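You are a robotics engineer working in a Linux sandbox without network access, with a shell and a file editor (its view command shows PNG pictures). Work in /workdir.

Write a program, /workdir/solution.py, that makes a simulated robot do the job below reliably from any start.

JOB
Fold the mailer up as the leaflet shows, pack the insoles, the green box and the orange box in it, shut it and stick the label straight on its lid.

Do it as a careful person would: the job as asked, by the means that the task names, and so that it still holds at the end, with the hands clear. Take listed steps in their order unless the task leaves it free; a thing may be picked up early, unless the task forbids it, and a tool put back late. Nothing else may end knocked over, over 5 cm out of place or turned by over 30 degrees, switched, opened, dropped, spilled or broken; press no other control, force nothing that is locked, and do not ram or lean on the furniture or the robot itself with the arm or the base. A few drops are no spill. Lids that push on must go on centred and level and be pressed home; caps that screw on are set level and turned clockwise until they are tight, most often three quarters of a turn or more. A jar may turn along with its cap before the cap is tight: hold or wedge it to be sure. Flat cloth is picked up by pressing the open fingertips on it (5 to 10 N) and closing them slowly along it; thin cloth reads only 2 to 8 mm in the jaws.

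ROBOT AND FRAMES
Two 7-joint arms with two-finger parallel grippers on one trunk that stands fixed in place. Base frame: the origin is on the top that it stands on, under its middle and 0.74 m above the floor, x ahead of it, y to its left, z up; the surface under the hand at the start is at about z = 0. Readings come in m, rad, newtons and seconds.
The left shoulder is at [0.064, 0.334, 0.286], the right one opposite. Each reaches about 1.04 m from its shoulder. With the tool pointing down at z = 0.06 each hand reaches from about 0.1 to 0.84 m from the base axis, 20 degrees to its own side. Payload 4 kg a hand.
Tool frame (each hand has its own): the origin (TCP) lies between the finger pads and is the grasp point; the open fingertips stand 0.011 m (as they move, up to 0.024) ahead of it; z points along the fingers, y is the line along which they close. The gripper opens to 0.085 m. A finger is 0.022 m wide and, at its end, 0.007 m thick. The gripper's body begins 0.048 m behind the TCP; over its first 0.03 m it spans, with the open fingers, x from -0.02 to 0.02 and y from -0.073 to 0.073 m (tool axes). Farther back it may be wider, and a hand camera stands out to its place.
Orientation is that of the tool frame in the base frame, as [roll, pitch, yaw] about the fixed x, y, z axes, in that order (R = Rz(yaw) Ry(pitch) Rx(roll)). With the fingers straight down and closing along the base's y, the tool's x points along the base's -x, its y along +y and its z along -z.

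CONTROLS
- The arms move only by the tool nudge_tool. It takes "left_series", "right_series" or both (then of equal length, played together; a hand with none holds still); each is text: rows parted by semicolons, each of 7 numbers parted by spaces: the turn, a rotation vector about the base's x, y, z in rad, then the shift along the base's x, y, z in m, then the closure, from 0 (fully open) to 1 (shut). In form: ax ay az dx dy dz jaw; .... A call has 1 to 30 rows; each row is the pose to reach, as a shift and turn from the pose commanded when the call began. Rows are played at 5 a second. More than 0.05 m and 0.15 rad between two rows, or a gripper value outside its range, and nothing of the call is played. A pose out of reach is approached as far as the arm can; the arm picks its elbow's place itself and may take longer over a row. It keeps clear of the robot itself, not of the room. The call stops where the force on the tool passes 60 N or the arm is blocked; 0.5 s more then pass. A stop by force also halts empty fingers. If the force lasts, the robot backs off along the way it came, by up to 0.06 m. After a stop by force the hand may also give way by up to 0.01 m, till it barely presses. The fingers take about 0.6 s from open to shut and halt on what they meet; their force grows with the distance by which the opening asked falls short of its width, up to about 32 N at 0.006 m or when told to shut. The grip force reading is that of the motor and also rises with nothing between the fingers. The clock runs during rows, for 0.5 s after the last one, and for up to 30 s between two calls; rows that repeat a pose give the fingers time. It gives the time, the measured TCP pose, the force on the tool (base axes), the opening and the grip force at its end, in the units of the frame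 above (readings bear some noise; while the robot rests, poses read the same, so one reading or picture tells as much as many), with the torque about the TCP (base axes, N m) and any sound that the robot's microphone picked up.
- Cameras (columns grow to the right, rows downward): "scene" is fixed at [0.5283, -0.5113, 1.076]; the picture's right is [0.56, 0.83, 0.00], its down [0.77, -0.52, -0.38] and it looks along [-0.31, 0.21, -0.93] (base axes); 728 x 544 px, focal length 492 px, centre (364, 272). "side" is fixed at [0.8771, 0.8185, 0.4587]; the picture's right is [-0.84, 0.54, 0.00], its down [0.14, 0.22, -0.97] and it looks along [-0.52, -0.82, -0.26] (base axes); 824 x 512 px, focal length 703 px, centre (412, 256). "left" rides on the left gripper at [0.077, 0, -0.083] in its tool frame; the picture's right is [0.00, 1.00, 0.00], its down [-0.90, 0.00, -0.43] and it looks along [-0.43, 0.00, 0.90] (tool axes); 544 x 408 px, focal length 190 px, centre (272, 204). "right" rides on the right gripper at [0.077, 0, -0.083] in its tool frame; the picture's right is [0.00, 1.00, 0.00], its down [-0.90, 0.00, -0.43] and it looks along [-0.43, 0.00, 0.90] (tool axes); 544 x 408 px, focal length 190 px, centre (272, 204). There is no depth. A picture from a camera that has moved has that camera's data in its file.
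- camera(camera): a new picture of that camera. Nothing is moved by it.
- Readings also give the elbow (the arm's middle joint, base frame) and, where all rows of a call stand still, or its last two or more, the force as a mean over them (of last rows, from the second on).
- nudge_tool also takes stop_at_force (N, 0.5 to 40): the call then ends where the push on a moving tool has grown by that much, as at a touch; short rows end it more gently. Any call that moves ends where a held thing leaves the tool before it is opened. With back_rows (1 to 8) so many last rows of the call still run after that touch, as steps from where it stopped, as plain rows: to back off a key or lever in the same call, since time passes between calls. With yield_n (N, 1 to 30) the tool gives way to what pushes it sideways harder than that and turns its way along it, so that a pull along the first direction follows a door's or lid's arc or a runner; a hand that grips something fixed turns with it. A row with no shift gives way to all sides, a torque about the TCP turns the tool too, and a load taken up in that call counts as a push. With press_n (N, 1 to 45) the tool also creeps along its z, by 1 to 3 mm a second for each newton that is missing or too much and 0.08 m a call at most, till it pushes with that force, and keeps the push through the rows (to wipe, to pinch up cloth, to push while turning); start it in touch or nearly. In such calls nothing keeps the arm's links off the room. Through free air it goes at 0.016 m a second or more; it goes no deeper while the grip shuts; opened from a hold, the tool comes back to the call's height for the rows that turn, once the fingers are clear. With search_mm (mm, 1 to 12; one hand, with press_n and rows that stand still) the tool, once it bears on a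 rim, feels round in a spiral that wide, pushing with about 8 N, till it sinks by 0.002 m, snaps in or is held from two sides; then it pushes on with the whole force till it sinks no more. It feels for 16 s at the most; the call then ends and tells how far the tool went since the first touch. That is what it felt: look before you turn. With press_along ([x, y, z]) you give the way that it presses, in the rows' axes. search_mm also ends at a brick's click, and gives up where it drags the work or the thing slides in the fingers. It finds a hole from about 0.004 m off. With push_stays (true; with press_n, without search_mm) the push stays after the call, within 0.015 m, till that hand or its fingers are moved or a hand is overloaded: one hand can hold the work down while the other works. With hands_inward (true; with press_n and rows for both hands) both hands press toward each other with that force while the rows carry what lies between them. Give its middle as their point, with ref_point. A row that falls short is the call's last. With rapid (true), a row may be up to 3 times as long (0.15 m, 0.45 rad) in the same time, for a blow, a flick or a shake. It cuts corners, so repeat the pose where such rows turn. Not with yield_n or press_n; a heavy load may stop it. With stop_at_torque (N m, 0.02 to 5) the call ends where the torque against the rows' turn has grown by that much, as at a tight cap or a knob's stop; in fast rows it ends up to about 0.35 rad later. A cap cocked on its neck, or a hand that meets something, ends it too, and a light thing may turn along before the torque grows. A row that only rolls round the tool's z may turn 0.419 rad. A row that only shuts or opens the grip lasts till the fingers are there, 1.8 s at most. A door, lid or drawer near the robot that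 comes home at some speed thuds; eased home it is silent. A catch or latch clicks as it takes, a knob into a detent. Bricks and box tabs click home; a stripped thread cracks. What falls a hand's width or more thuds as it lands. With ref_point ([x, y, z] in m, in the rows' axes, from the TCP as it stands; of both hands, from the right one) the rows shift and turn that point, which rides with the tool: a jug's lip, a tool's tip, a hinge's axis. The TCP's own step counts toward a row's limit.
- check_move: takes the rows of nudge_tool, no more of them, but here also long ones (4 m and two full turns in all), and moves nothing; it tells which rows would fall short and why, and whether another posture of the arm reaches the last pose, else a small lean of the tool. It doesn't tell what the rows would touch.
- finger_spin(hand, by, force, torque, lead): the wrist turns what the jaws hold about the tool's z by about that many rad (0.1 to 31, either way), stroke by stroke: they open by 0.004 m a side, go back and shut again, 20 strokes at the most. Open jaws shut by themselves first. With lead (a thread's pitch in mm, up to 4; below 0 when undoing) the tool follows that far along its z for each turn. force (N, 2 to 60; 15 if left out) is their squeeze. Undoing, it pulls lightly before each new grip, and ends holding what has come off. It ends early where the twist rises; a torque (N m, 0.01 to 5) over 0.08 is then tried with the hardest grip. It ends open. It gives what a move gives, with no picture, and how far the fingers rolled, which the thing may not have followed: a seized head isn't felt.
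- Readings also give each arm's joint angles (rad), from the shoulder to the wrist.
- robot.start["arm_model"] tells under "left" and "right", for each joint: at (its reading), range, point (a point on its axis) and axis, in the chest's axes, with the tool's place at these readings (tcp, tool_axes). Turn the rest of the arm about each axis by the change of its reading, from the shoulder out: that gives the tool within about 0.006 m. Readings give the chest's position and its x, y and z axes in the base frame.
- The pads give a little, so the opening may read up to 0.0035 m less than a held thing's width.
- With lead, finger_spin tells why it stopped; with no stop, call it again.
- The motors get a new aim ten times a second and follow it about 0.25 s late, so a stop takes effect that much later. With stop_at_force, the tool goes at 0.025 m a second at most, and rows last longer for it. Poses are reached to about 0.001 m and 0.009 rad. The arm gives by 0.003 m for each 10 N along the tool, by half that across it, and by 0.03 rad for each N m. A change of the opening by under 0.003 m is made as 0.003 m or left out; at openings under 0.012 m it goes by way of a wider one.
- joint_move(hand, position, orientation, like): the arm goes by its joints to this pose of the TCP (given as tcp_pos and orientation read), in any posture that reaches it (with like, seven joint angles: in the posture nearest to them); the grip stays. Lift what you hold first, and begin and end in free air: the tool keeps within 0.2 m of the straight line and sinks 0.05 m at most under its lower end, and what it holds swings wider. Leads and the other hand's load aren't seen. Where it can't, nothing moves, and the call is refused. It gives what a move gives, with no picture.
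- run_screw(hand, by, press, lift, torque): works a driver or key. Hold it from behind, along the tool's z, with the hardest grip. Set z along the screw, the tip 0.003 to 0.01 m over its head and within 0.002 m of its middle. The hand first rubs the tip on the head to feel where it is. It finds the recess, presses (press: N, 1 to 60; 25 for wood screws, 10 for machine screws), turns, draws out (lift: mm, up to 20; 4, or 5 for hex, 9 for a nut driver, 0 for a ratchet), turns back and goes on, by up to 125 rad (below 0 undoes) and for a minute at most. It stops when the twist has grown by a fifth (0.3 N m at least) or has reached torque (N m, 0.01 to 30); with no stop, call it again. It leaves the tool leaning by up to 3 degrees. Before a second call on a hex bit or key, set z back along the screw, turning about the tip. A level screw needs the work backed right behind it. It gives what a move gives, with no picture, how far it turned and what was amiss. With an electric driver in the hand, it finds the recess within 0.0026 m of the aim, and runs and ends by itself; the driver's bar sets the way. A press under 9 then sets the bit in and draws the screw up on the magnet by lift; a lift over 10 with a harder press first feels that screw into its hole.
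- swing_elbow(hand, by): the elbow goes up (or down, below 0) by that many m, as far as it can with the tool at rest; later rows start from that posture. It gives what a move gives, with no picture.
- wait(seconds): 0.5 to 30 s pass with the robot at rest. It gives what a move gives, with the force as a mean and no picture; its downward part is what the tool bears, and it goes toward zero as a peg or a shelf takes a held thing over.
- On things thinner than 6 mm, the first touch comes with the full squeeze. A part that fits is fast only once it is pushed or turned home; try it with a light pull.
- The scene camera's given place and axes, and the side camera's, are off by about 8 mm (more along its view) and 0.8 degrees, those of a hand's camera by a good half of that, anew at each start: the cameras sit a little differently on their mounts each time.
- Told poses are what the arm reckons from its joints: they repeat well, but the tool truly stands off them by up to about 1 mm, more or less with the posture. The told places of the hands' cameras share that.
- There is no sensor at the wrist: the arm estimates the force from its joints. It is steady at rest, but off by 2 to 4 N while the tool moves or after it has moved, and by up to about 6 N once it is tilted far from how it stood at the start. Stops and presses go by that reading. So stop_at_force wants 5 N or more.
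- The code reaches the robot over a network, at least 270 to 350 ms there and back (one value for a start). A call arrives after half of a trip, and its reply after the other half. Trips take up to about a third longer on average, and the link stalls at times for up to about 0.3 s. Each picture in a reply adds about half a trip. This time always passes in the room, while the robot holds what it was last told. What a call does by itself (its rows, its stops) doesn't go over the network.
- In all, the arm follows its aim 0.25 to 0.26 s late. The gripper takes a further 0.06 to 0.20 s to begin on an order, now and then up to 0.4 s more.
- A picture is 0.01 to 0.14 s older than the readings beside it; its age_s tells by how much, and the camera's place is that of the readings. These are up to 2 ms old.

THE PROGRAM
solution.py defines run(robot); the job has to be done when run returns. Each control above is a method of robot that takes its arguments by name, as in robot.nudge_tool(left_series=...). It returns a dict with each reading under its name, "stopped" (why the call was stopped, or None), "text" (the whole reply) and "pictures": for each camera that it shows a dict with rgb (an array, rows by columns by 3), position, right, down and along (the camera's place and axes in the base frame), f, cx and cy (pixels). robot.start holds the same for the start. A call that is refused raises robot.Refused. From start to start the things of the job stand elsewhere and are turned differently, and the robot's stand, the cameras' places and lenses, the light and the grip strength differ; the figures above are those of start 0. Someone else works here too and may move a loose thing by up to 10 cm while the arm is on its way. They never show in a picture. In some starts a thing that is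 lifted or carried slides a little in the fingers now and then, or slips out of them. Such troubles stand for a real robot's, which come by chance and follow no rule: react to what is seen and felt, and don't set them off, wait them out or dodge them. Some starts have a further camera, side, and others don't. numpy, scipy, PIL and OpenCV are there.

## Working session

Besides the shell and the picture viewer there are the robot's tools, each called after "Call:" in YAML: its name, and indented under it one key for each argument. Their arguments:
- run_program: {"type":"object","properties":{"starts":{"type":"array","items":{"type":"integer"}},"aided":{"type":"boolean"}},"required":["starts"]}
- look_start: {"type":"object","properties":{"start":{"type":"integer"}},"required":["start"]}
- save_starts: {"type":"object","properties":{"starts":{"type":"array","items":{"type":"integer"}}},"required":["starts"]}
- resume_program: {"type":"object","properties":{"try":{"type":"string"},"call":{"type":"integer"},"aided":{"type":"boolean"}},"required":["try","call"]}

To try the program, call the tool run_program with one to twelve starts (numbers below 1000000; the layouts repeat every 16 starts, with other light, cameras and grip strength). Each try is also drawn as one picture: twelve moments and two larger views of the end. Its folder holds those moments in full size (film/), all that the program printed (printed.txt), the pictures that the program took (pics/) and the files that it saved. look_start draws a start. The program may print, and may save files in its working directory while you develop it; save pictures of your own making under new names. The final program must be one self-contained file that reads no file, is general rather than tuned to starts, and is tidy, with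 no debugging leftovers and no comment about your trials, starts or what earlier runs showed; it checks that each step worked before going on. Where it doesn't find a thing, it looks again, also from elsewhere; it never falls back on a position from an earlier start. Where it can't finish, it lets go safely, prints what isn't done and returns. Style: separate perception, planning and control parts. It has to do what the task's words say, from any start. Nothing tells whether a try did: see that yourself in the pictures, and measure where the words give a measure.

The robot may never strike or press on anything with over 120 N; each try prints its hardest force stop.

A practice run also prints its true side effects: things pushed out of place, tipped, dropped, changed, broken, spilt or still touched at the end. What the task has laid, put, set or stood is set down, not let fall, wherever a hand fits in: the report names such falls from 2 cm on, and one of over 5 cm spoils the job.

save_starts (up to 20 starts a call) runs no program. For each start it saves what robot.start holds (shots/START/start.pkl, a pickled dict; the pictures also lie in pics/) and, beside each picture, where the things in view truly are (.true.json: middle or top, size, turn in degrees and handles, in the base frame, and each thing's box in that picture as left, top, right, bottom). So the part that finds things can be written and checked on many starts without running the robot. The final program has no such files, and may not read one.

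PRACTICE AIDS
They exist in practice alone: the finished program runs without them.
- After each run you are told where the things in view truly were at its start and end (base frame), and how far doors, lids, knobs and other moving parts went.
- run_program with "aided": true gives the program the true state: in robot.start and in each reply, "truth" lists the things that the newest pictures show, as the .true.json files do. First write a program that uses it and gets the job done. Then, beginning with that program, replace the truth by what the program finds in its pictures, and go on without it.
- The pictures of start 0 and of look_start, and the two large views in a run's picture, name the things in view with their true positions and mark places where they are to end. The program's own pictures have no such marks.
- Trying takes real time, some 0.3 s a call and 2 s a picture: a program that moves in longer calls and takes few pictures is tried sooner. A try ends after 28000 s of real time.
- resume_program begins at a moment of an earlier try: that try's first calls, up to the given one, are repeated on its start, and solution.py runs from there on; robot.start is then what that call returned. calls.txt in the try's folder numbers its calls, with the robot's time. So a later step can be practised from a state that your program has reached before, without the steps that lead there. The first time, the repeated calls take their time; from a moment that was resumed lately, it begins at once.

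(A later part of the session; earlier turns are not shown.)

```bash
cd /workdir && cat src/k_kin.py dev/b.py dev/lib2.py dev/stub.py dev/lg.py dev/vis.py dev/mont.py dev/ed.py dev/lay.py
```

```text
# ======================================================================================================
# Planning: the arms and the room
# ======================================================================================================

ROW_TIME = 0.2
ROW_TURN = 0.145
TOP_SPEED = 0.245
WRIST_RANGE = (0.25, 0.71)  # from the shoulder

# A hand and the poses that it goes through; a number among them sets the speed from there on.
Way = namedtuple("Way", "hand poses")


def rows_along(start, poses, speed):
    """One pose a row, from a start through the given poses."""
    rows = []
    for goal in poses:
        if not isinstance(goal, Pose):
            speed = goal
            continue
        length = max(norm(goal.tcp - start.tcp), norm(goal.tip - start.tip))
        count = max(length / (speed * ROW_TIME), norm(turn_between(start.axes, goal.axes)) / ROW_TURN)
        count = max(1, int(np.ceil(count - 1e-6)))
        rows += [start.toward(goal, (k + 1) / count) for k in range(count)]
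        start = goal
    return rows


class Arm:
    """The kinematics of one arm, from the model that the robot gives."""

    def __init__(self, model, chest):
        frame, shift, points, axes = np.eye(3), chest, [], []
        for point, axis, angle in zip(np.array(model["point"]), unit(np.array(model["axis"])), model["at"]):
            points.append(frame @ point + shift)
            axes.append(frame @ axis)
            frame = frame @ turn(axis, -angle)
            shift = points[-1] - frame @ point
        # With all joints at zero, as reckoned above, the arm points straight up.
        heights = [point[2] for point in (*points[1::2], frame @ model["tcp"] + shift)]
        self.shoulder = vec(*points[0][:2], heights[0])
        self.upper, self.lower, self.hand = np.diff(heights)
        self.signs = np.sign(np.sum(axes, axis=1))
        self.tool = frame @ np.transpose(model["tool_axes"])

    def reach(self, pose):
        """From the shoulder to the wrist."""
        return pose.tcp - self.hand * pose.axes[:, 2] - self.shoulder

    def posture(self, pose, swivel):
        """The joint angles for a pose, with the elbow swung from its highest place forward by an angle."""
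        reach = self.reach(pose)
        line, length = unit(reach), norm(reach)
        along = (self.upper ** 2 - self.lower ** 2 + length ** 2) / (2 * length)
        across = max((turn(line, angle) @ unit(Z - line * line[2]) for angle in (swivel, -swivel)), key=X.dot)
        elbow = along * line + np.sqrt(max(self.upper ** 2 - along ** 2, 0)) * across
        frame, angles = np.eye(3), []
        for link in (elbow, reach - elbow, pose.axes[:, 2]):
            x, y, z = frame.T @ link
            angles += [np.arctan2(y, x), np.arctan2(np.hypot(x, y), z)]
            frame = frame @ turn(Z, angles[-2]) @ turn(Y, angles[-1])
        rest = frame.T @ pose.axes @ self.tool.T
        return vec(*angles, np.arctan2(rest[1, 0], rest[0, 0])) * self.signs

    def roll(self, pose):
        """How far the camera is turned from facing away from the shoulder; the wrist cannot pass half a turn."""
        reach = self.reach(pose)
        upright = Rotation.align_vectors([-Z], [pose.axes[:, 2]])[0].apply(pose.axes[:, 0])
        return wrap(np.arctan2(upright[1], upright[0]) - np.arctan2(reach[1], reach[0]))

    def free_way(self, start, end):
        """Rows through free air that roll the wrist the possible way round and keep it off the shoulder."""
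        middle = start.toward(end, 0.5)
        if abs(wrap(self.roll(middle) - (self.roll(start) + self.roll(end)) / 2)) > np.pi / 2:
            middle = Pose(middle.tip, middle.axes @ turn(Z, np.pi), middle.gap)
        rows = rows_along(start, [middle, end], 0.85 * TOP_SPEED)
        for k, pose in enumerate(rows[:-1]):
            reach = self.reach(pose)
            outward = reach * [1, 1, 0]
            needed = np.sqrt(max((WRIST_RANGE[0] + 0.01) ** 2 - reach[2] ** 2, 0.18 ** 2))
            rows[k] = pose.shifted(unit(outward) * max(0, needed - norm(outward)))
        return rows_along(start, rows, TOP_SPEED)


class Block(namedtuple("Block", "place half height rounding")):
    """Something that stands on the bench: an upright box, grown all round by its rounding."""

    def distance(self, points):
        outside = np.abs(self.place.to_own(points)) - [*self.half, self.height]
        return norm(np.maximum(outside, 0)) + np.minimum(outside.max(axis=-1), 0) - self.rounding


def feeder_block(label):
    return Block(label.moved(0, 0.0375, 0), mm(60, 70.5), FEEDER_HEIGHT, 0)


def mailer_block(mailer):
    return Block(mailer, mm(95, 53), RIM, 0)


def board_block(goods, place):
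    """The part of the board around one of the goods."""
    return Block(place, (0.09, goods.width / 2 + 0.03), BOARD, 0)


class Room:
    """Rates plans by the arms' reach and by how clear the hands and the card keep of what stands about."""

    MARGIN = 0.012
    ARM_TO_TRUNK = 0.07

    def __init__(self, arms):
        self.arms = arms
        trunk = Place(0, 0, 0)
        self.robot = [Block(Place(*arm.shoulder[:2], 0), (0, 0), arm.shoulder[2], 0.046) for arm in arms.values()]
        self.robot += [Block(trunk, (0, 0), 1, 0.02), Block(trunk, (0.03, 0), 0.07, 0.04)]
        self.things = {}
        self.bench_front = np.inf

    def sweep(self, plan):
        """What a plan takes up, in its own frame: balls, each hand's wrist places, and the points pressed on."""
        poses = {hand: [pose for way in vars(plan).values() if isinstance(way, Way) and way.hand == hand
                        for pose in way.poses if isinstance(pose, Pose)] for hand in HANDS}
        balls = [hand_balls(pose) for hand in HANDS for pose in poses[hand]]
        for folds in getattr(plan, "shapes", []):
            for corners in panel_corners(folds).values():
                rim = np.linspace(corners, np.roll(corners, 1, axis=0), 4, endpoint=False).reshape(-1, 3)
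                balls.append(np.column_stack([rim, np.full(len(rim), -self.MARGIN / 2)]))
        balls = np.vstack(balls)
        balls = balls[np.unique(np.round(balls / 0.006), axis=0, return_index=True)[1]]
        wrists = {arm: np.reshape([arm.reach(pose) + arm.shoulder for pose in poses[hand]], (-1, 3))
                  for hand, arm in self.arms.items()}
        bearing = np.array([mm(0, -15, 0), *getattr(plan, "bearing", [])])
        return balls, wrists, bearing, hasattr(plan, "swivel")

    def lack(self, sweep, place, but=()):
        """By how much, in all, a plan at a place falls short of reach, of clearance and of bench to bear on."""
        balls, wrists, bearing, swivelled = sweep
        centres = place.to_base(balls[:, :3])
        blocks = self.robot + [block for name, block in self.things.items() if name not in but]
        spare = [block.distance(centres) - balls[:, 3] for block in blocks]
        for arm, points in wrists.items():
            reach = place.to_base(points) - arm.shoulder
            spare += [norm(reach) - WRIST_RANGE[0] + self.MARGIN / 2, WRIST_RANGE[1] - norm(reach)]
            if not swivelled:
                share = np.clip(-(reach[:, :2] @ arm.shoulder[:2]) / norm(reach[:, :2]) ** 2, 0, 1)
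                spare.append(norm(arm.shoulder[:2] + share[:, None] * reach[:, :2]) - self.ARM_TO_TRUNK)
        spare.append(self.bench_front + self.MARGIN - place.to_base(bearing)[:, 0])
        return norm([self.MARGIN - values.min(initial=self.MARGIN) for values in spare])

    def best_plan(self, plans, place, but=()):
        """The first of some plans that fits at a place, else the one that fits best."""
        return min(plans, key=lambda plan: self.lack(self.sweep(plan), place, but))

    def best_place(self, plans, handy):
        """Where the mailer should lie for some plans: as near to a handy place as there is room."""
        sweeps = [self.sweep(plan) for plan in plans]

        def cost(place):
            return 1000 * sum(self.lack(sweep, place) ** 2 for sweep in sweeps) + place.distance(handy)

        best = handy
        for step, count in ((0.03, 3), (0.012, 2), (0.004, 2)):
            steps = step * np.arange(-count, count + 1)
            best = min((best.moved(x, y, 4 * yaw) for x, y, yaw in itertools.product(steps, repeat=3)), key=cost)
        return best
import json,sys,glob,pickle,subprocess,os
os.chdir('/workdir'); out=''.join(open(f).read() for f in sorted(glob.glob('src/[a-y]_*.py')))+open('dev/model.py').read()
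res='RESUME_N=0; RESUME=None\n'; tail=''; st='0'
for a in sys.argv[1:]:
    if a[0]=='@':
        r,n=a[1:].split(':'); d=glob.glob(f'runs/{r}*' if '_' not in r else f'runs/{r}')[0]; S={}; st=str(int(d.split('start')[1])%16)
        with open(d+'/states.pkl','rb') as f:
            try:
                while 1: k,v=pickle.load(f); S[k]=v
            except EOFError: pass
        res=f'RESUME_N={n}; RESUME={pickle.dumps(S[int(n)])!r}\n'
        L=[l for l in map(json.loads,open(d+'/log.jsonl')) if l['n']<=int(n) and 'left_width' in l][-1]
        res+='RESUME_J=%r\n'%{h:L[h+'_joint angles'] for h in('left','right')}
    elif '=' in a: tail+=a+'\n'
    elif a.isdigit(): st=a
    else: tail+=open(f'dev/{a}.py').read()
open('solution.py','w').write(out+res+open('dev/lib2.py').read()+tail)
os.system(f'python3 dev/mock.py {st} 2>&1 | tail -40 | cut -c1-200; date')

import json, pickle, time, sys, traceback
np.set_printoptions(precision=4, suppress=True, linewidth=200)
PIV={'right inner wall':(161,0),'right wall top':(154,0),'right outer wall':(93,0),'left inner wall':(-161,0),'left wall top':(-154,0),'left outer wall':(-93,0),'front wall':(0,-49),'back wall':(0,49),'lid':(0,110),'tuck flap':(0,205),'right front ear':(90,-80),'right back ear':(90,80),'left front ear':(-90,-80),'left back ear':(-90,80)}
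ABBR={'front wall':'F','back wall':'B','lid':'L','tuck flap':'K'}
for _s,_a in(('right','+'),('left','-')):
    ABBR.update({f'{_s} front ear':'Ef'+_a,f'{_s} back ear':'Eb'+_a,f'{_s} outer wall':'O'+_a,f'{_s} wall top':'T'+_a,f'{_s} inner wall':'I'+_a,f'{_s} lid wing':'W'+_a})
def freeze(v):
    if isinstance(v,Place): return ('#P',*v.origin[:2],v.yaw)
    if isinstance(v,Pose): return ('#O',v.tip,v.axes,v.gap)
    if isinstance(v,Block): return ('#B',*map(freeze,v))
    if isinstance(v,dict): return {k:freeze(x) for k,x in v.items()}
    return v
def thaw(v):
    if isinstance(v,tuple) and v and isinstance(v[0],str) and v[0][0]=='#': return {'#P':Place,'#O':Pose,'#B':Block}[v[0]](*map(thaw,v[1:]))
    if isinstance(v,dict): return {k:thaw(x) for k,x in v.items()}
    return v
def where():
    fr=sys._getframe(2); N=[]; W=None; nm=None
    while fr and fr.f_code.co_name!='run':
        L=fr.f_locals
        if W is None: W=L.get('way') if isinstance(L.get('way'),Way) else (L['ways'][0] if isinstance(L.get('ways'),tuple) and L['ways'] else None)
        if W is not None and nm is None:
            for k,v in L.items():
                if isinstance(v,SimpleNamespace):
                    for a,b in vars(v).items():
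                        if b is W: nm=(k+'.' if k!='plan' else '')+a
        if type(L.get('self')).__name__ in('Job','DevJob') and fr.f_code.co_name not in('stroke','travel','locate','<lambda>','pinch','repose','approach'): N.append(fr.f_code.co_name)
        fr=fr.f_back
    return (N[0] if N else '')+(':'+nm if nm else '')
class Spy:
    """wraps robot: keeps truth, logs"""
    def __init__(s,robot):
        s.r=robot; s.mock=type(robot).__name__=='Mock'; s.truth={}; s.Refused=robot.Refused; s.n=RESUME_N; s.fresh=set(); s.job=None; s.state=pickle.loads(RESUME) if RESUME else None; s.tag=''; s.npic=0
        st=dict(robot.start)
        if 'left_width' not in st: st.update(robot.wait(seconds=0.5)); s.n+=1
        st.setdefault('arm_model',ARM_MODEL); s.start=st; s.note(st,'start')
    def note(s,rep,name):
        if 'left_width' in rep: s.last=rep
        T=rep.get('truth') or []
        if isinstance(T,dict): T=T.get('things',[])
        if T: s.fresh={t['name'] for t in T}
        for t in T: s.truth[t['name']]=t
        with open('log.jsonl','a') as f: f.write(json.dumps(dict({k:v for k,v in rep.items() if k not in('pictures','arm_model')},call=name,n=s.n,tag=s.tag),default=str)+'\n')
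        if name!='start':
            if rep.get('stopped'): print('  STOP',s.n,s.tag,rep['stopped'][11:90])
            for line in rep.get('text','').split('\n'):
                if any(w in line.lower() for w in(' short','thud')): print('  TXT',s.n,s.tag,line[:200])
    def __getattr__(s,name):
        f=getattr(s.r,name)
        def call(**k):
            s.save()
            if name!='camera': s.tag=where()
            s.n+=1
            try: rep=f(**k)
            except s.Refused as e: print('  REFUSED',s.n,s.tag,str(e)[:200]); raise
            s.note(rep,name); s.npic+=name=='camera'
            return rep
        return call
    def attach(s,job):
        s.job=job; rig=job.rig
        if s.state:
            S=thaw(s.state['job']); rig.aim=S['aim']; vars(job).update(S['job']); vars(job.room).update(S['room']); vars(job.eyes).update(S['eyes'])
            if s.mock:
                for h,a in rig.aim.items(): s.r.st.update({h+'_tcp_pos':list(a.tcp),h+'_orientation':list(Rotation.from_matrix(a.axes).as_euler('xyz')),h+'_width':a.gap,h+'_joint angles':RESUME_J[h]})
                s.r.st['truth']=list(s.state['truth'].values()); s.truth={}; s.fresh=set()
            s.truth={**s.state['truth'],**s.truth}
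    def save(s):
        j=s.job
        if j and not s.mock:
            own=lambda o:{k:v for k,v in vars(o).items() if k not in('rig','room','eyes','arms','robot','spy')}
            with open('states.pkl','ab') as f: pickle.dump((s.n,dict(truth=s.truth,job=freeze(dict(aim=j.rig.aim,job=own(j),room=own(j.room),eyes=own(j.eyes))))),f)
    def place(s):
        m=s.truth['mailer']; A=[(0,0)];B=[m['centre'][:2]]
        for n,p in PIV.items():
            t=s.truth.get('mailer '+n)
            if t and t['name'] in s.fresh and abs(t['pivot'][2]-0.002)<0.004: A.append(vec(*p)/1000);B.append(t['pivot'][:2])
        if len(A)<4: return Place(*m['centre'][:2],rad(m['yaw']))
        A=np.array(A,float)@[1,1j];B=np.array(B)@[1,1j]
        a=np.angle(((B-B.mean())*np.conj(A-A.mean())).sum()); c=B.mean()-A.mean()*np.exp(1j*a)
        return Place(c.real,c.imag,a)
    def of(s,name): t=s.truth[name]; return Place(*t['centre'][:2],rad(t['yaw']))
    def see(s,name):
        for cam in('side','scene'):
            if name in s.fresh and (name!='mailer' or sum(n.startswith('mailer') for n in s.fresh)>9): break
            try: s.camera(camera=cam)
            except s.Refused: pass
    def brief(s):
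        m=s.truth.get('mailer')
        return f"[{s.n}] t{s.last['t']:.0f} "+("M(%.0f,%.0f,%.0f) "%(*np.array(m['centre'][:2])*1000,m['yaw'])+' '.join(f"{a}{s.truth['mailer '+n]['now']:.0f}" for n,a in ABBR.items() if abs(s.truth.get('mailer '+n,{}).get('now',0))>2) if m else '')
class Eyes:
    def __init__(self,rig): self.rig=rig; self.spy=rig.robot
    def shoot(self,kind,cams,name,**extra):
        s=self.spy; pics={}
        for c in cams: pics[c]=s.npic; self.rig.picture(c)
        s.see(name)
        if not s.mock:
            with open('looks.pkl','ab') as f: pickle.dump(dict(kind=kind,n=s.n,tag=s.tag,pics=pics,truth=s.truth,fresh=s.fresh,place=freeze(s.place()),hands=freeze({h:self.rig.pose(h) for h in HANDS}),joints={h:self.rig.read(h,'joint angles') for h in HANDS},**freeze(extra)),f)
    def survey(self):
        self.shoot('survey',('left','right','scene'),'mailer'); s=self.spy; M=s.place()
        return M,{n:s.of(n) for n in('label',*[g.name for g in GOODS])},0.305 if M.origin[0]<0.16 else 0.36
    def track_mailer(self,hands,place,folds):
        self.shoot('mailer',hands,'mailer',prior=place,folds=folds); return place if self.spy.mock else self.spy.place()
    def track_goods(self,hand,goods,place):
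        self.shoot(goods.name,[hand],goods.name,prior=place); return self.spy.of(goods.name)
    def track_label(self,hand,place):
        self.shoot('label',[hand],'label',prior=place); return self.spy.of('label')
FROM,TO=0,99; DO=None
def run(robot):
    s=Spy(robot); j=Job(s); s.attach(j)
    try:
        if DO: exec(DO)
        for k,(name,step) in list(enumerate(j.steps()))[FROM:TO+1]:
            step(); print(f'{k}:{s.n}',end=' ')
    except (Trouble,s.Refused) as e: print('TROUBLE',s.tag,e,file=sys.stderr if s.mock else sys.stdout)
    s.save(); print(s.brief())
"""lg.py RUN lo-hi [keys]: per call tag, changes of truth and forces (mailer frame)"""
import sys,json,glob,numpy as np
ABBR={'front wall':'F','back wall':'B','lid':'L','tuck flap':'K'}
for _s,_a in(('right','+'),('left','-')):
    ABBR.update({f'{_s} front ear':'Ef'+_a,f'{_s} back ear':'Eb'+_a,f'{_s} outer wall':'O'+_a,f'{_s} wall top':'T'+_a,f'{_s} inner wall':'I'+_a,f'{_s} lid wing':'W'+_a})
keys=sys.argv[3:]
for d in sorted(glob.glob('/workdir/runs/'+sys.argv[1].replace('_','_start') + ('' if '_' in sys.argv[1] else '*'))):
  print('##',d.split('/')[-1]); T={}; shown={}; rng=sys.argv[2]
  for l in map(json.loads,open(d+'/log.jsonl')):
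    tr=l.get('truth') or []; tr=tr.get('things',[]) if isinstance(tr,dict) else tr
    for t in tr: T[t['name']]=t
    if rng[0].isdigit():
        lo,hi=map(int,rng.split('-'))
        if not lo<=l['n']<=hi: continue
    elif not any(r in l['tag'] for r in rng.split(',')): continue
    m=T.get('mailer',dict(centre=[0,0,0],yaw=90,tilt=0)); out=[]; a=np.radians(m['yaw']); R=np.array([[np.cos(a),-np.sin(a),0],[np.sin(a),np.cos(a),0],[0,0,1]])
    def ch(k,v,tol,fmt='%.0f',default=1e9):
        v=np.atleast_1d(np.array(v,float))
        if (not keys and k not in('lj','rj','lp','rp','ins','gre','ora','lab') or k in keys) and np.abs(v-shown.get(k,default)).max()>tol: shown[k]=v; out.append(k+'='+','.join(fmt%x for x in v))
    ch('M',[*np.array(m['centre'])*1e3,m['yaw'],m['tilt']],1.5)
    for n,k in ABBR.items():
        if 'mailer '+n in T: ch(k,T['mailer '+n]['now'],2,default=0)
    for n in('insoles','green box','orange box','label'):
        if n in T: t=T[n]; ch(n[:3],[*np.array(t['centre'])*1e3,t['yaw'],t['tilt'],*np.array(t.get('foot_top_z',[]))*1e3],1.5)
    if 'left_force' in l:
        for h in('left','right'):
            ch(h[0],np.array(l[h+'_force'])@R,3,default=0); ch(h[0]+'w',l[h+'_width']*1e3,0.6,'%.1f') if l[h+'_width']<.07 else 0; ch(h[0]+'j',l[h+'_joint angles'],.05,'%.2f'); ch(h[0]+'p',np.array(l[h+'_tcp_pos'])*1e3,1)
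    if out: print(l['n'],l['tag'].split(':')[-1] if l['call']!='camera' else 'cam',' '.join(out))
import numpy as np, cv2, json
def load(png):
    d=json.load(open(png[:-4]+'.json')); d={k:np.array(v) if isinstance(v,list) else v for k,v in d.items()}
    d['rgb']=cv2.imread(png)[:,:,::-1].copy(); return d
def proj(p,X):
    d=np.asarray(X,float)-p['position']; z=d@p['along']
    return np.stack([p['cx']+p['f']*(d@p['right'])/z,p['cy']+p['f']*(d@p['down'])/z],-1)
def ortho(p,c,yaw,xr,yr,res,z=0.003):
    xs=np.arange(xr[0],xr[1],res); ys=np.arange(yr[1],yr[0],-res); X,Y=np.meshgrid(xs,ys)
    W=np.stack([c[0]+X*np.cos(yaw)-Y*np.sin(yaw),c[1]+X*np.sin(yaw)+Y*np.cos(yaw),X*0+z],-1)
    uv=proj(p,W).astype(np.float32)-0.5
    return cv2.remap(p['rgb'],uv[...,0],uv[...,1],cv2.INTER_CUBIC)
import sys,cv2,numpy as np
def mont(files,out='v/a.png',cols=3,w=520):
    ims=[]
    for f in files:
        crop=None
        if '@' in f: f,c=f.split('@'); crop=[int(x) for x in c.split(',')]
        im=cv2.imread(f)
        if crop: im=im[crop[1]:crop[3],crop[0]:crop[2]]
        im=cv2.resize(im,(w,int(im.shape[0]*w/im.shape[1])),interpolation=cv2.INTER_CUBIC if w>im.shape[1] else cv2.INTER_AREA)
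        cv2.putText(im,f.split('/')[-1][:-4],(3,14),0,0.5,(0,255,255)); ims.append(im)
    h=max(i.shape[0] for i in ims); rows=-(-len(ims)//cols); W=np.zeros((rows*h,min(cols,len(ims))*w,3),np.uint8)
    for k,i in enumerate(ims): W[k//cols*h:k//cols*h+i.shape[0],k%cols*w:k%cols*w+w]=i
    cv2.imwrite(out,W)
if __name__=='__main__': mont(sys.argv[3:],cols=int(sys.argv[1]),w=int(sys.argv[2]))
def sub(name,*pairs):
    import glob
    p=name if '/' in name else glob.glob(f'/workdir/src/{name}_*.py')[0]; s=open(p).read()
    for a,b in zip(pairs[::2],pairs[1::2]):
        if '...<' in a:
            a0,a1=a.split('...<'); i=s.index(a0); j=s.index(a1,i+len(a0)) if a1 else len(s); s=s[:i]+b+s[j:]
        else:
            assert a in s,('missing',a); s=s.replace(a,b)
    open(p,'w').write(s)
import json,numpy as np,cv2
def things(n):
    T={}
    for c in('scene','side','left','right'):
        for t in json.load(open(f'/workdir/shots/{n}/pics/000_{c}.true.json'))['things']: T[t['name']]=t
    return T
if __name__=='__main__':
  W=np.full((4*300,4*400,3),255,np.uint8)
  half=[(90,-109),(109,-106),(134,-91),(134,-52),(154,-50),(219,-43),(219,43),(154,50),(134,52),(134,91),(109,106),(82,112),(118,131),(133,151),(133,180),(82,197),(77,259)]
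  out=np.array(half+[(-x,y) for x,y in half[::-1]])/1000
  for n in range(16):
    T=things(n); f=lambda k:(f"{T[k]['centre'][0]:.3f},{T[k]['centre'][1]:.3f},{T[k]['yaw']:.0f}" if k in T else '-')
    print(n,'M',f('mailer'),'feeder',f('label feeder'),'label',f('label'),'board',f('goods board'),[k for k in T if not any(w in k for w in('mailer','label','box','insoles','board'))])
    px=lambda P:np.int32(np.c_[n%4*400+230+P[:,1]*250,n//4*300+110+P[:,0]*250])
    for k,t in T.items():
        if 'size' in t and 'centre' in t:
            a=np.radians(t['yaw']); R=np.array([[np.cos(a),-np.sin(a)],[np.sin(a),np.cos(a)]])
            P=(out if k=='mailer' else np.array([[1,1],[1,-1],[-1,-1],[-1,1]])*np.array(t['size'][:2])/2)@R.T+t['centre'][:2]
            cv2.polylines(W,[px(P)],True,(0,0,200) if k=='mailer' else (0,0,0))
    for c in((.06,.33),(.06,-.33),(0,0)): cv2.circle(W,tuple(px(np.array([c]))[0]),12,(200,0,0))
    cv2.putText(W,str(n),(n%4*400+5,n//4*300+20),0,0.6,(0,0,0))
  cv2.imwrite('v/a.png',W)
```

```bash
cd /workdir; cat dev/mock.py; python3 dev/b.py stub
```

```text
"""kinematic mock: only catches python errors and row-limit errors"""
import sys,pickle,runpy,io,contextlib,os,numpy as np
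from scipy.spatial.transform import Rotation as R
from scipy.spatial.distance import cdist
NT=27
def cloud(p,q,j):
    h=(1-j)*.0425; tip=np.sqrt(.0575**2-(h-.0057)**2)-.0332; P=[]
    for d,x,y in((0,.011,h+.008),(.007,.011,h+.0127),(.02,.011,h+.018),(.038,.0195,h+.026),(.05,.0195,h+.0315),(.07,.0195,max(.048,h+.03)),(.088,.0195,.062+h*.2)):
        P+=[(a*x,b*y,tip-d) for a in(-1,0,1) for b in(-1,0,1)]
    for z in np.arange(-.05,-.33,-.02): P+=[((.0375 if z>-.12 else .044)*np.cos(a),(.0375 if z>-.12 else .044)*np.sin(a),z) for a in np.arange(12)*np.pi/6]
    P+=[(x,y,z) for x in(-.054,.06,.08,.10) for y in(-.02,0,.02) for z in(-.085,-.105,-.125)]+[(x,y,z) for x in(.06,.09) for y in(-.045,-.02,0,.02,.045) for z in(-.15,-.17)]
    return q.apply(P)+p

def turn(axis,a): return R.from_rotvec(axis*a).as_matrix()
class Kin:
    def __init__(self,model,chest):
        self.limits=np.array(model["range"]); self.zero=np.array(model["at"]); self.points=np.array(model["point"])+chest
        self.axes=np.array([a/np.linalg.norm(a) for a in np.array(model["axis"])]); self.tcp=np.array(model["tcp"])+chest; self.tool=R.from_matrix(np.array(model["tool_axes"]).T).as_matrix()
    def forward(self,joints):
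        axes,shift,points,directions=np.eye(3),np.zeros(3),[],[]
        for point,axis,angle in zip(self.points,self.axes,joints-self.zero):
            points.append(axes@point+shift); directions.append(axes@axis); axes=axes@G['turn'](axis,angle); shift=points[-1]-axes@point
        return axes@self.tcp+shift,axes@self.tool,np.array(points),np.array(directions)
    def follow(self,joints,pose):
        for _ in range(2):
            tcp,tool,points,axes=self.forward(joints); J=np.vstack([np.cross(axes,tcp-points).T,axes.T])
            joints=joints+J.T@np.linalg.solve(J@J.T+1e-4*np.eye(6),np.concatenate([pose.tcp-tcp,G['turn_between'](tool,pose.axes)]))
        return joints
class Mock:
    class Refused(Exception): pass
    def __init__(s,n):
        import json
        s.start=pickle.load(open(f'/workdir/shots/{n}/start.pkl','rb')); T={}
        for c in('scene','side','left','right'):
            for t in json.load(open(f'/workdir/shots/{n}/pics/000_{c}.true.json'))['things']: T[t['name']]=t
        for k,y in(('insoles',-.5),('green box',-.58),('orange box',-.66)): T.setdefault(k,dict(name=k,centre=[.2,y,0],yaw=0))
        s.start['truth']=list(T.values()); s.st=dict(s.start,text='',stopped=None); s.A=G['Rig'](s).arms; s.arms={h:Kin(s.start['arm_model'][h],np.array(s.start['chest position'])) for h in s.A}
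    def who(s):
        return G['where']()
        f=sys._getframe(3); N=[]
        while f and f.f_code.co_name!='run':
            if f.f_code.co_name not in('play','move','stroke','travel','<module>'): N.append(f'{f.f_code.co_name}:{f.f_lineno}')
            f=f.f_back
        return N[:2]
    def nudge_tool(s,**k):
        C={h:[cloud(s.st[h+'_tcp_pos'],R.from_euler('xyz',s.st[h+'_orientation']),1-s.st[h+'_width']/.085)]*30 for h in('left','right')}
        for h in('left','right'):
            if h+'_series' in k:
                rows=np.array([[float(v) for v in r.split()] for r in k[h+'_series'].split(';')]); assert len(rows)<=30
                a=np.vstack([np.zeros(7),rows]); m=3 if k.get('rapid') else 1
                assert np.linalg.norm(np.diff(a[:,3:6],axis=0),axis=1).max()<=0.05*m
                assert (R.from_rotvec(a[1:,:3])*R.from_rotvec(a[:-1,:3]).inv()).magnitude().max()<=0.15*m
                P=s.st[h+'_tcp_pos']+rows[:,3:6]; Q=R.from_rotvec(rows[:,:3])*R.from_euler('xyz',s.st[h+'_orientation'])
                d=np.linalg.norm(P-0.3095*Q.apply([0,0,1])-[0.06,0.33 if h=='left' else -0.33,0.286],axis=1)
                if d.min()<0.243 or d.max()>0.72: print('REACH',h,s.who(),d.min().round(3),d.max().round(3),file=sys.stderr)
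                J=np.array(s.st[h+'_joint angles']); JJ=[]
                p0,q0=np.array(s.st[h+'_tcp_pos']),R.from_euler('xyz',s.st[h+'_orientation'])
                for p,q in zip(P,Q):
                    for u in(.5,1): J=s.arms[h].follow(J,G['Pose'].from_tcp(p0+u*(p-p0),(R.from_rotvec(u*(q*q0.inv()).as_rotvec())*q0).as_matrix(),0))
                    p0,q0=p,q; JJ.append(J)
                JJ=np.array(JJ); s.st[h+'_joint angles']=list(J); m=np.minimum(JJ-s.arms[h].limits[:,0],s.arms[h].limits[:,1]-JJ).min(0)
                if m.min()<0.02: print('JOINT',h,s.who(),'j',m.argmin()+1,m.min().round(2),'j6',abs(JJ[:,5]).min().round(2),file=sys.stderr)
                if os.environ.get('JV')==h: print(s.who(),J.round(2),file=sys.stderr)
                C[h]=[cloud(p,q,j) for p,q,j in zip(P,Q,rows[:,6])]
                s.st[h+'_tcp_pos']=list(s.st[h+'_tcp_pos']+rows[-1,3:6]); s.st[h+'_width']=0.085*(1-rows[-1,6])
                s.st[h+'_orientation']=list((R.from_rotvec(rows[-1,:3])*R.from_euler('xyz',s.st[h+'_orientation'])).as_euler('xyz'))
        d=min(cdist(a,b).min() for a,b in zip(*C.values())); z=min(a[:,2].min() for c in C.values() for a in [x[NT:] for x in c])
        if d<0.012 or z<-0.002: print('CLOSE',s.who(),d.round(3),z.round(3),file=sys.stderr)
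        s.st['t']+=len(rows)*0.2+0.85; w=s.who(); out=dict(s.st,text='click' if 'rock_in' in w else '')
        for h in('left','right'):
            if h+'_series' in k:
                if w.startswith('hold') or 'crease' in w: out[h+'_force']=[0,0,32]
                if w.endswith(':lift'): out[h+'_force']=[0,0,12]
                if s.st[h+'_width']<1e-4: out[h+'_width']=.01 if 'wall.grip' in w or 'rock' in w else 0.0005 if 'peel' in w else .003 if w.endswith('grip') else .05 if w.startswith(('pack','take')) else 0
                P=s.arms[h].forward(np.array(s.st[h+'_joint angles']))[2]; d=np.linalg.norm(np.linspace(P[3],P[5],20)[:,:2],axis=1).min()
                if d<0.075: print('POLE',h,w,d.round(3),file=sys.stderr)
        return out
    def joint_move(s,hand,position,orientation,like=None):
        s.st[hand+'_tcp_pos']=position; s.st[hand+'_orientation']=orientation; s.st[hand+'_joint angles']=like; s.st['t']+=4; return dict(s.st)
    def swing_elbow(s,hand,by):
        J=s.A[hand].posture(G['Pose'].from_tcp(np.array(s.st[hand+'_tcp_pos']),R.from_euler('xyz',s.st[hand+'_orientation']).as_matrix(),0),0)
        if s.st[hand+'_joint angles'][5]<0: print('FLIPPED',hand,file=sys.stderr)
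        s.st[hand+'_joint angles']=list(J); s.st['t']+=3; return dict(s.st)
    def wait(s,seconds): s.st['t']+=seconds; return dict(s.st)
    def __getattr__(s,n): return lambda **k: dict(s.st)
os.chdir('/tmp'); G=runpy.run_path('/workdir/solution.py'); m=Mock(int(sys.argv[1]) if len(sys.argv)>1 else 0)
with contextlib.redirect_stdout(io.StringIO()): G['run'](m)
print('mock ok, t',round(m.st['t']))
CLOSE lift_edge:lift 0.008 0.011
mock ok, t 513
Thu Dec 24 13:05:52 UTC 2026
```

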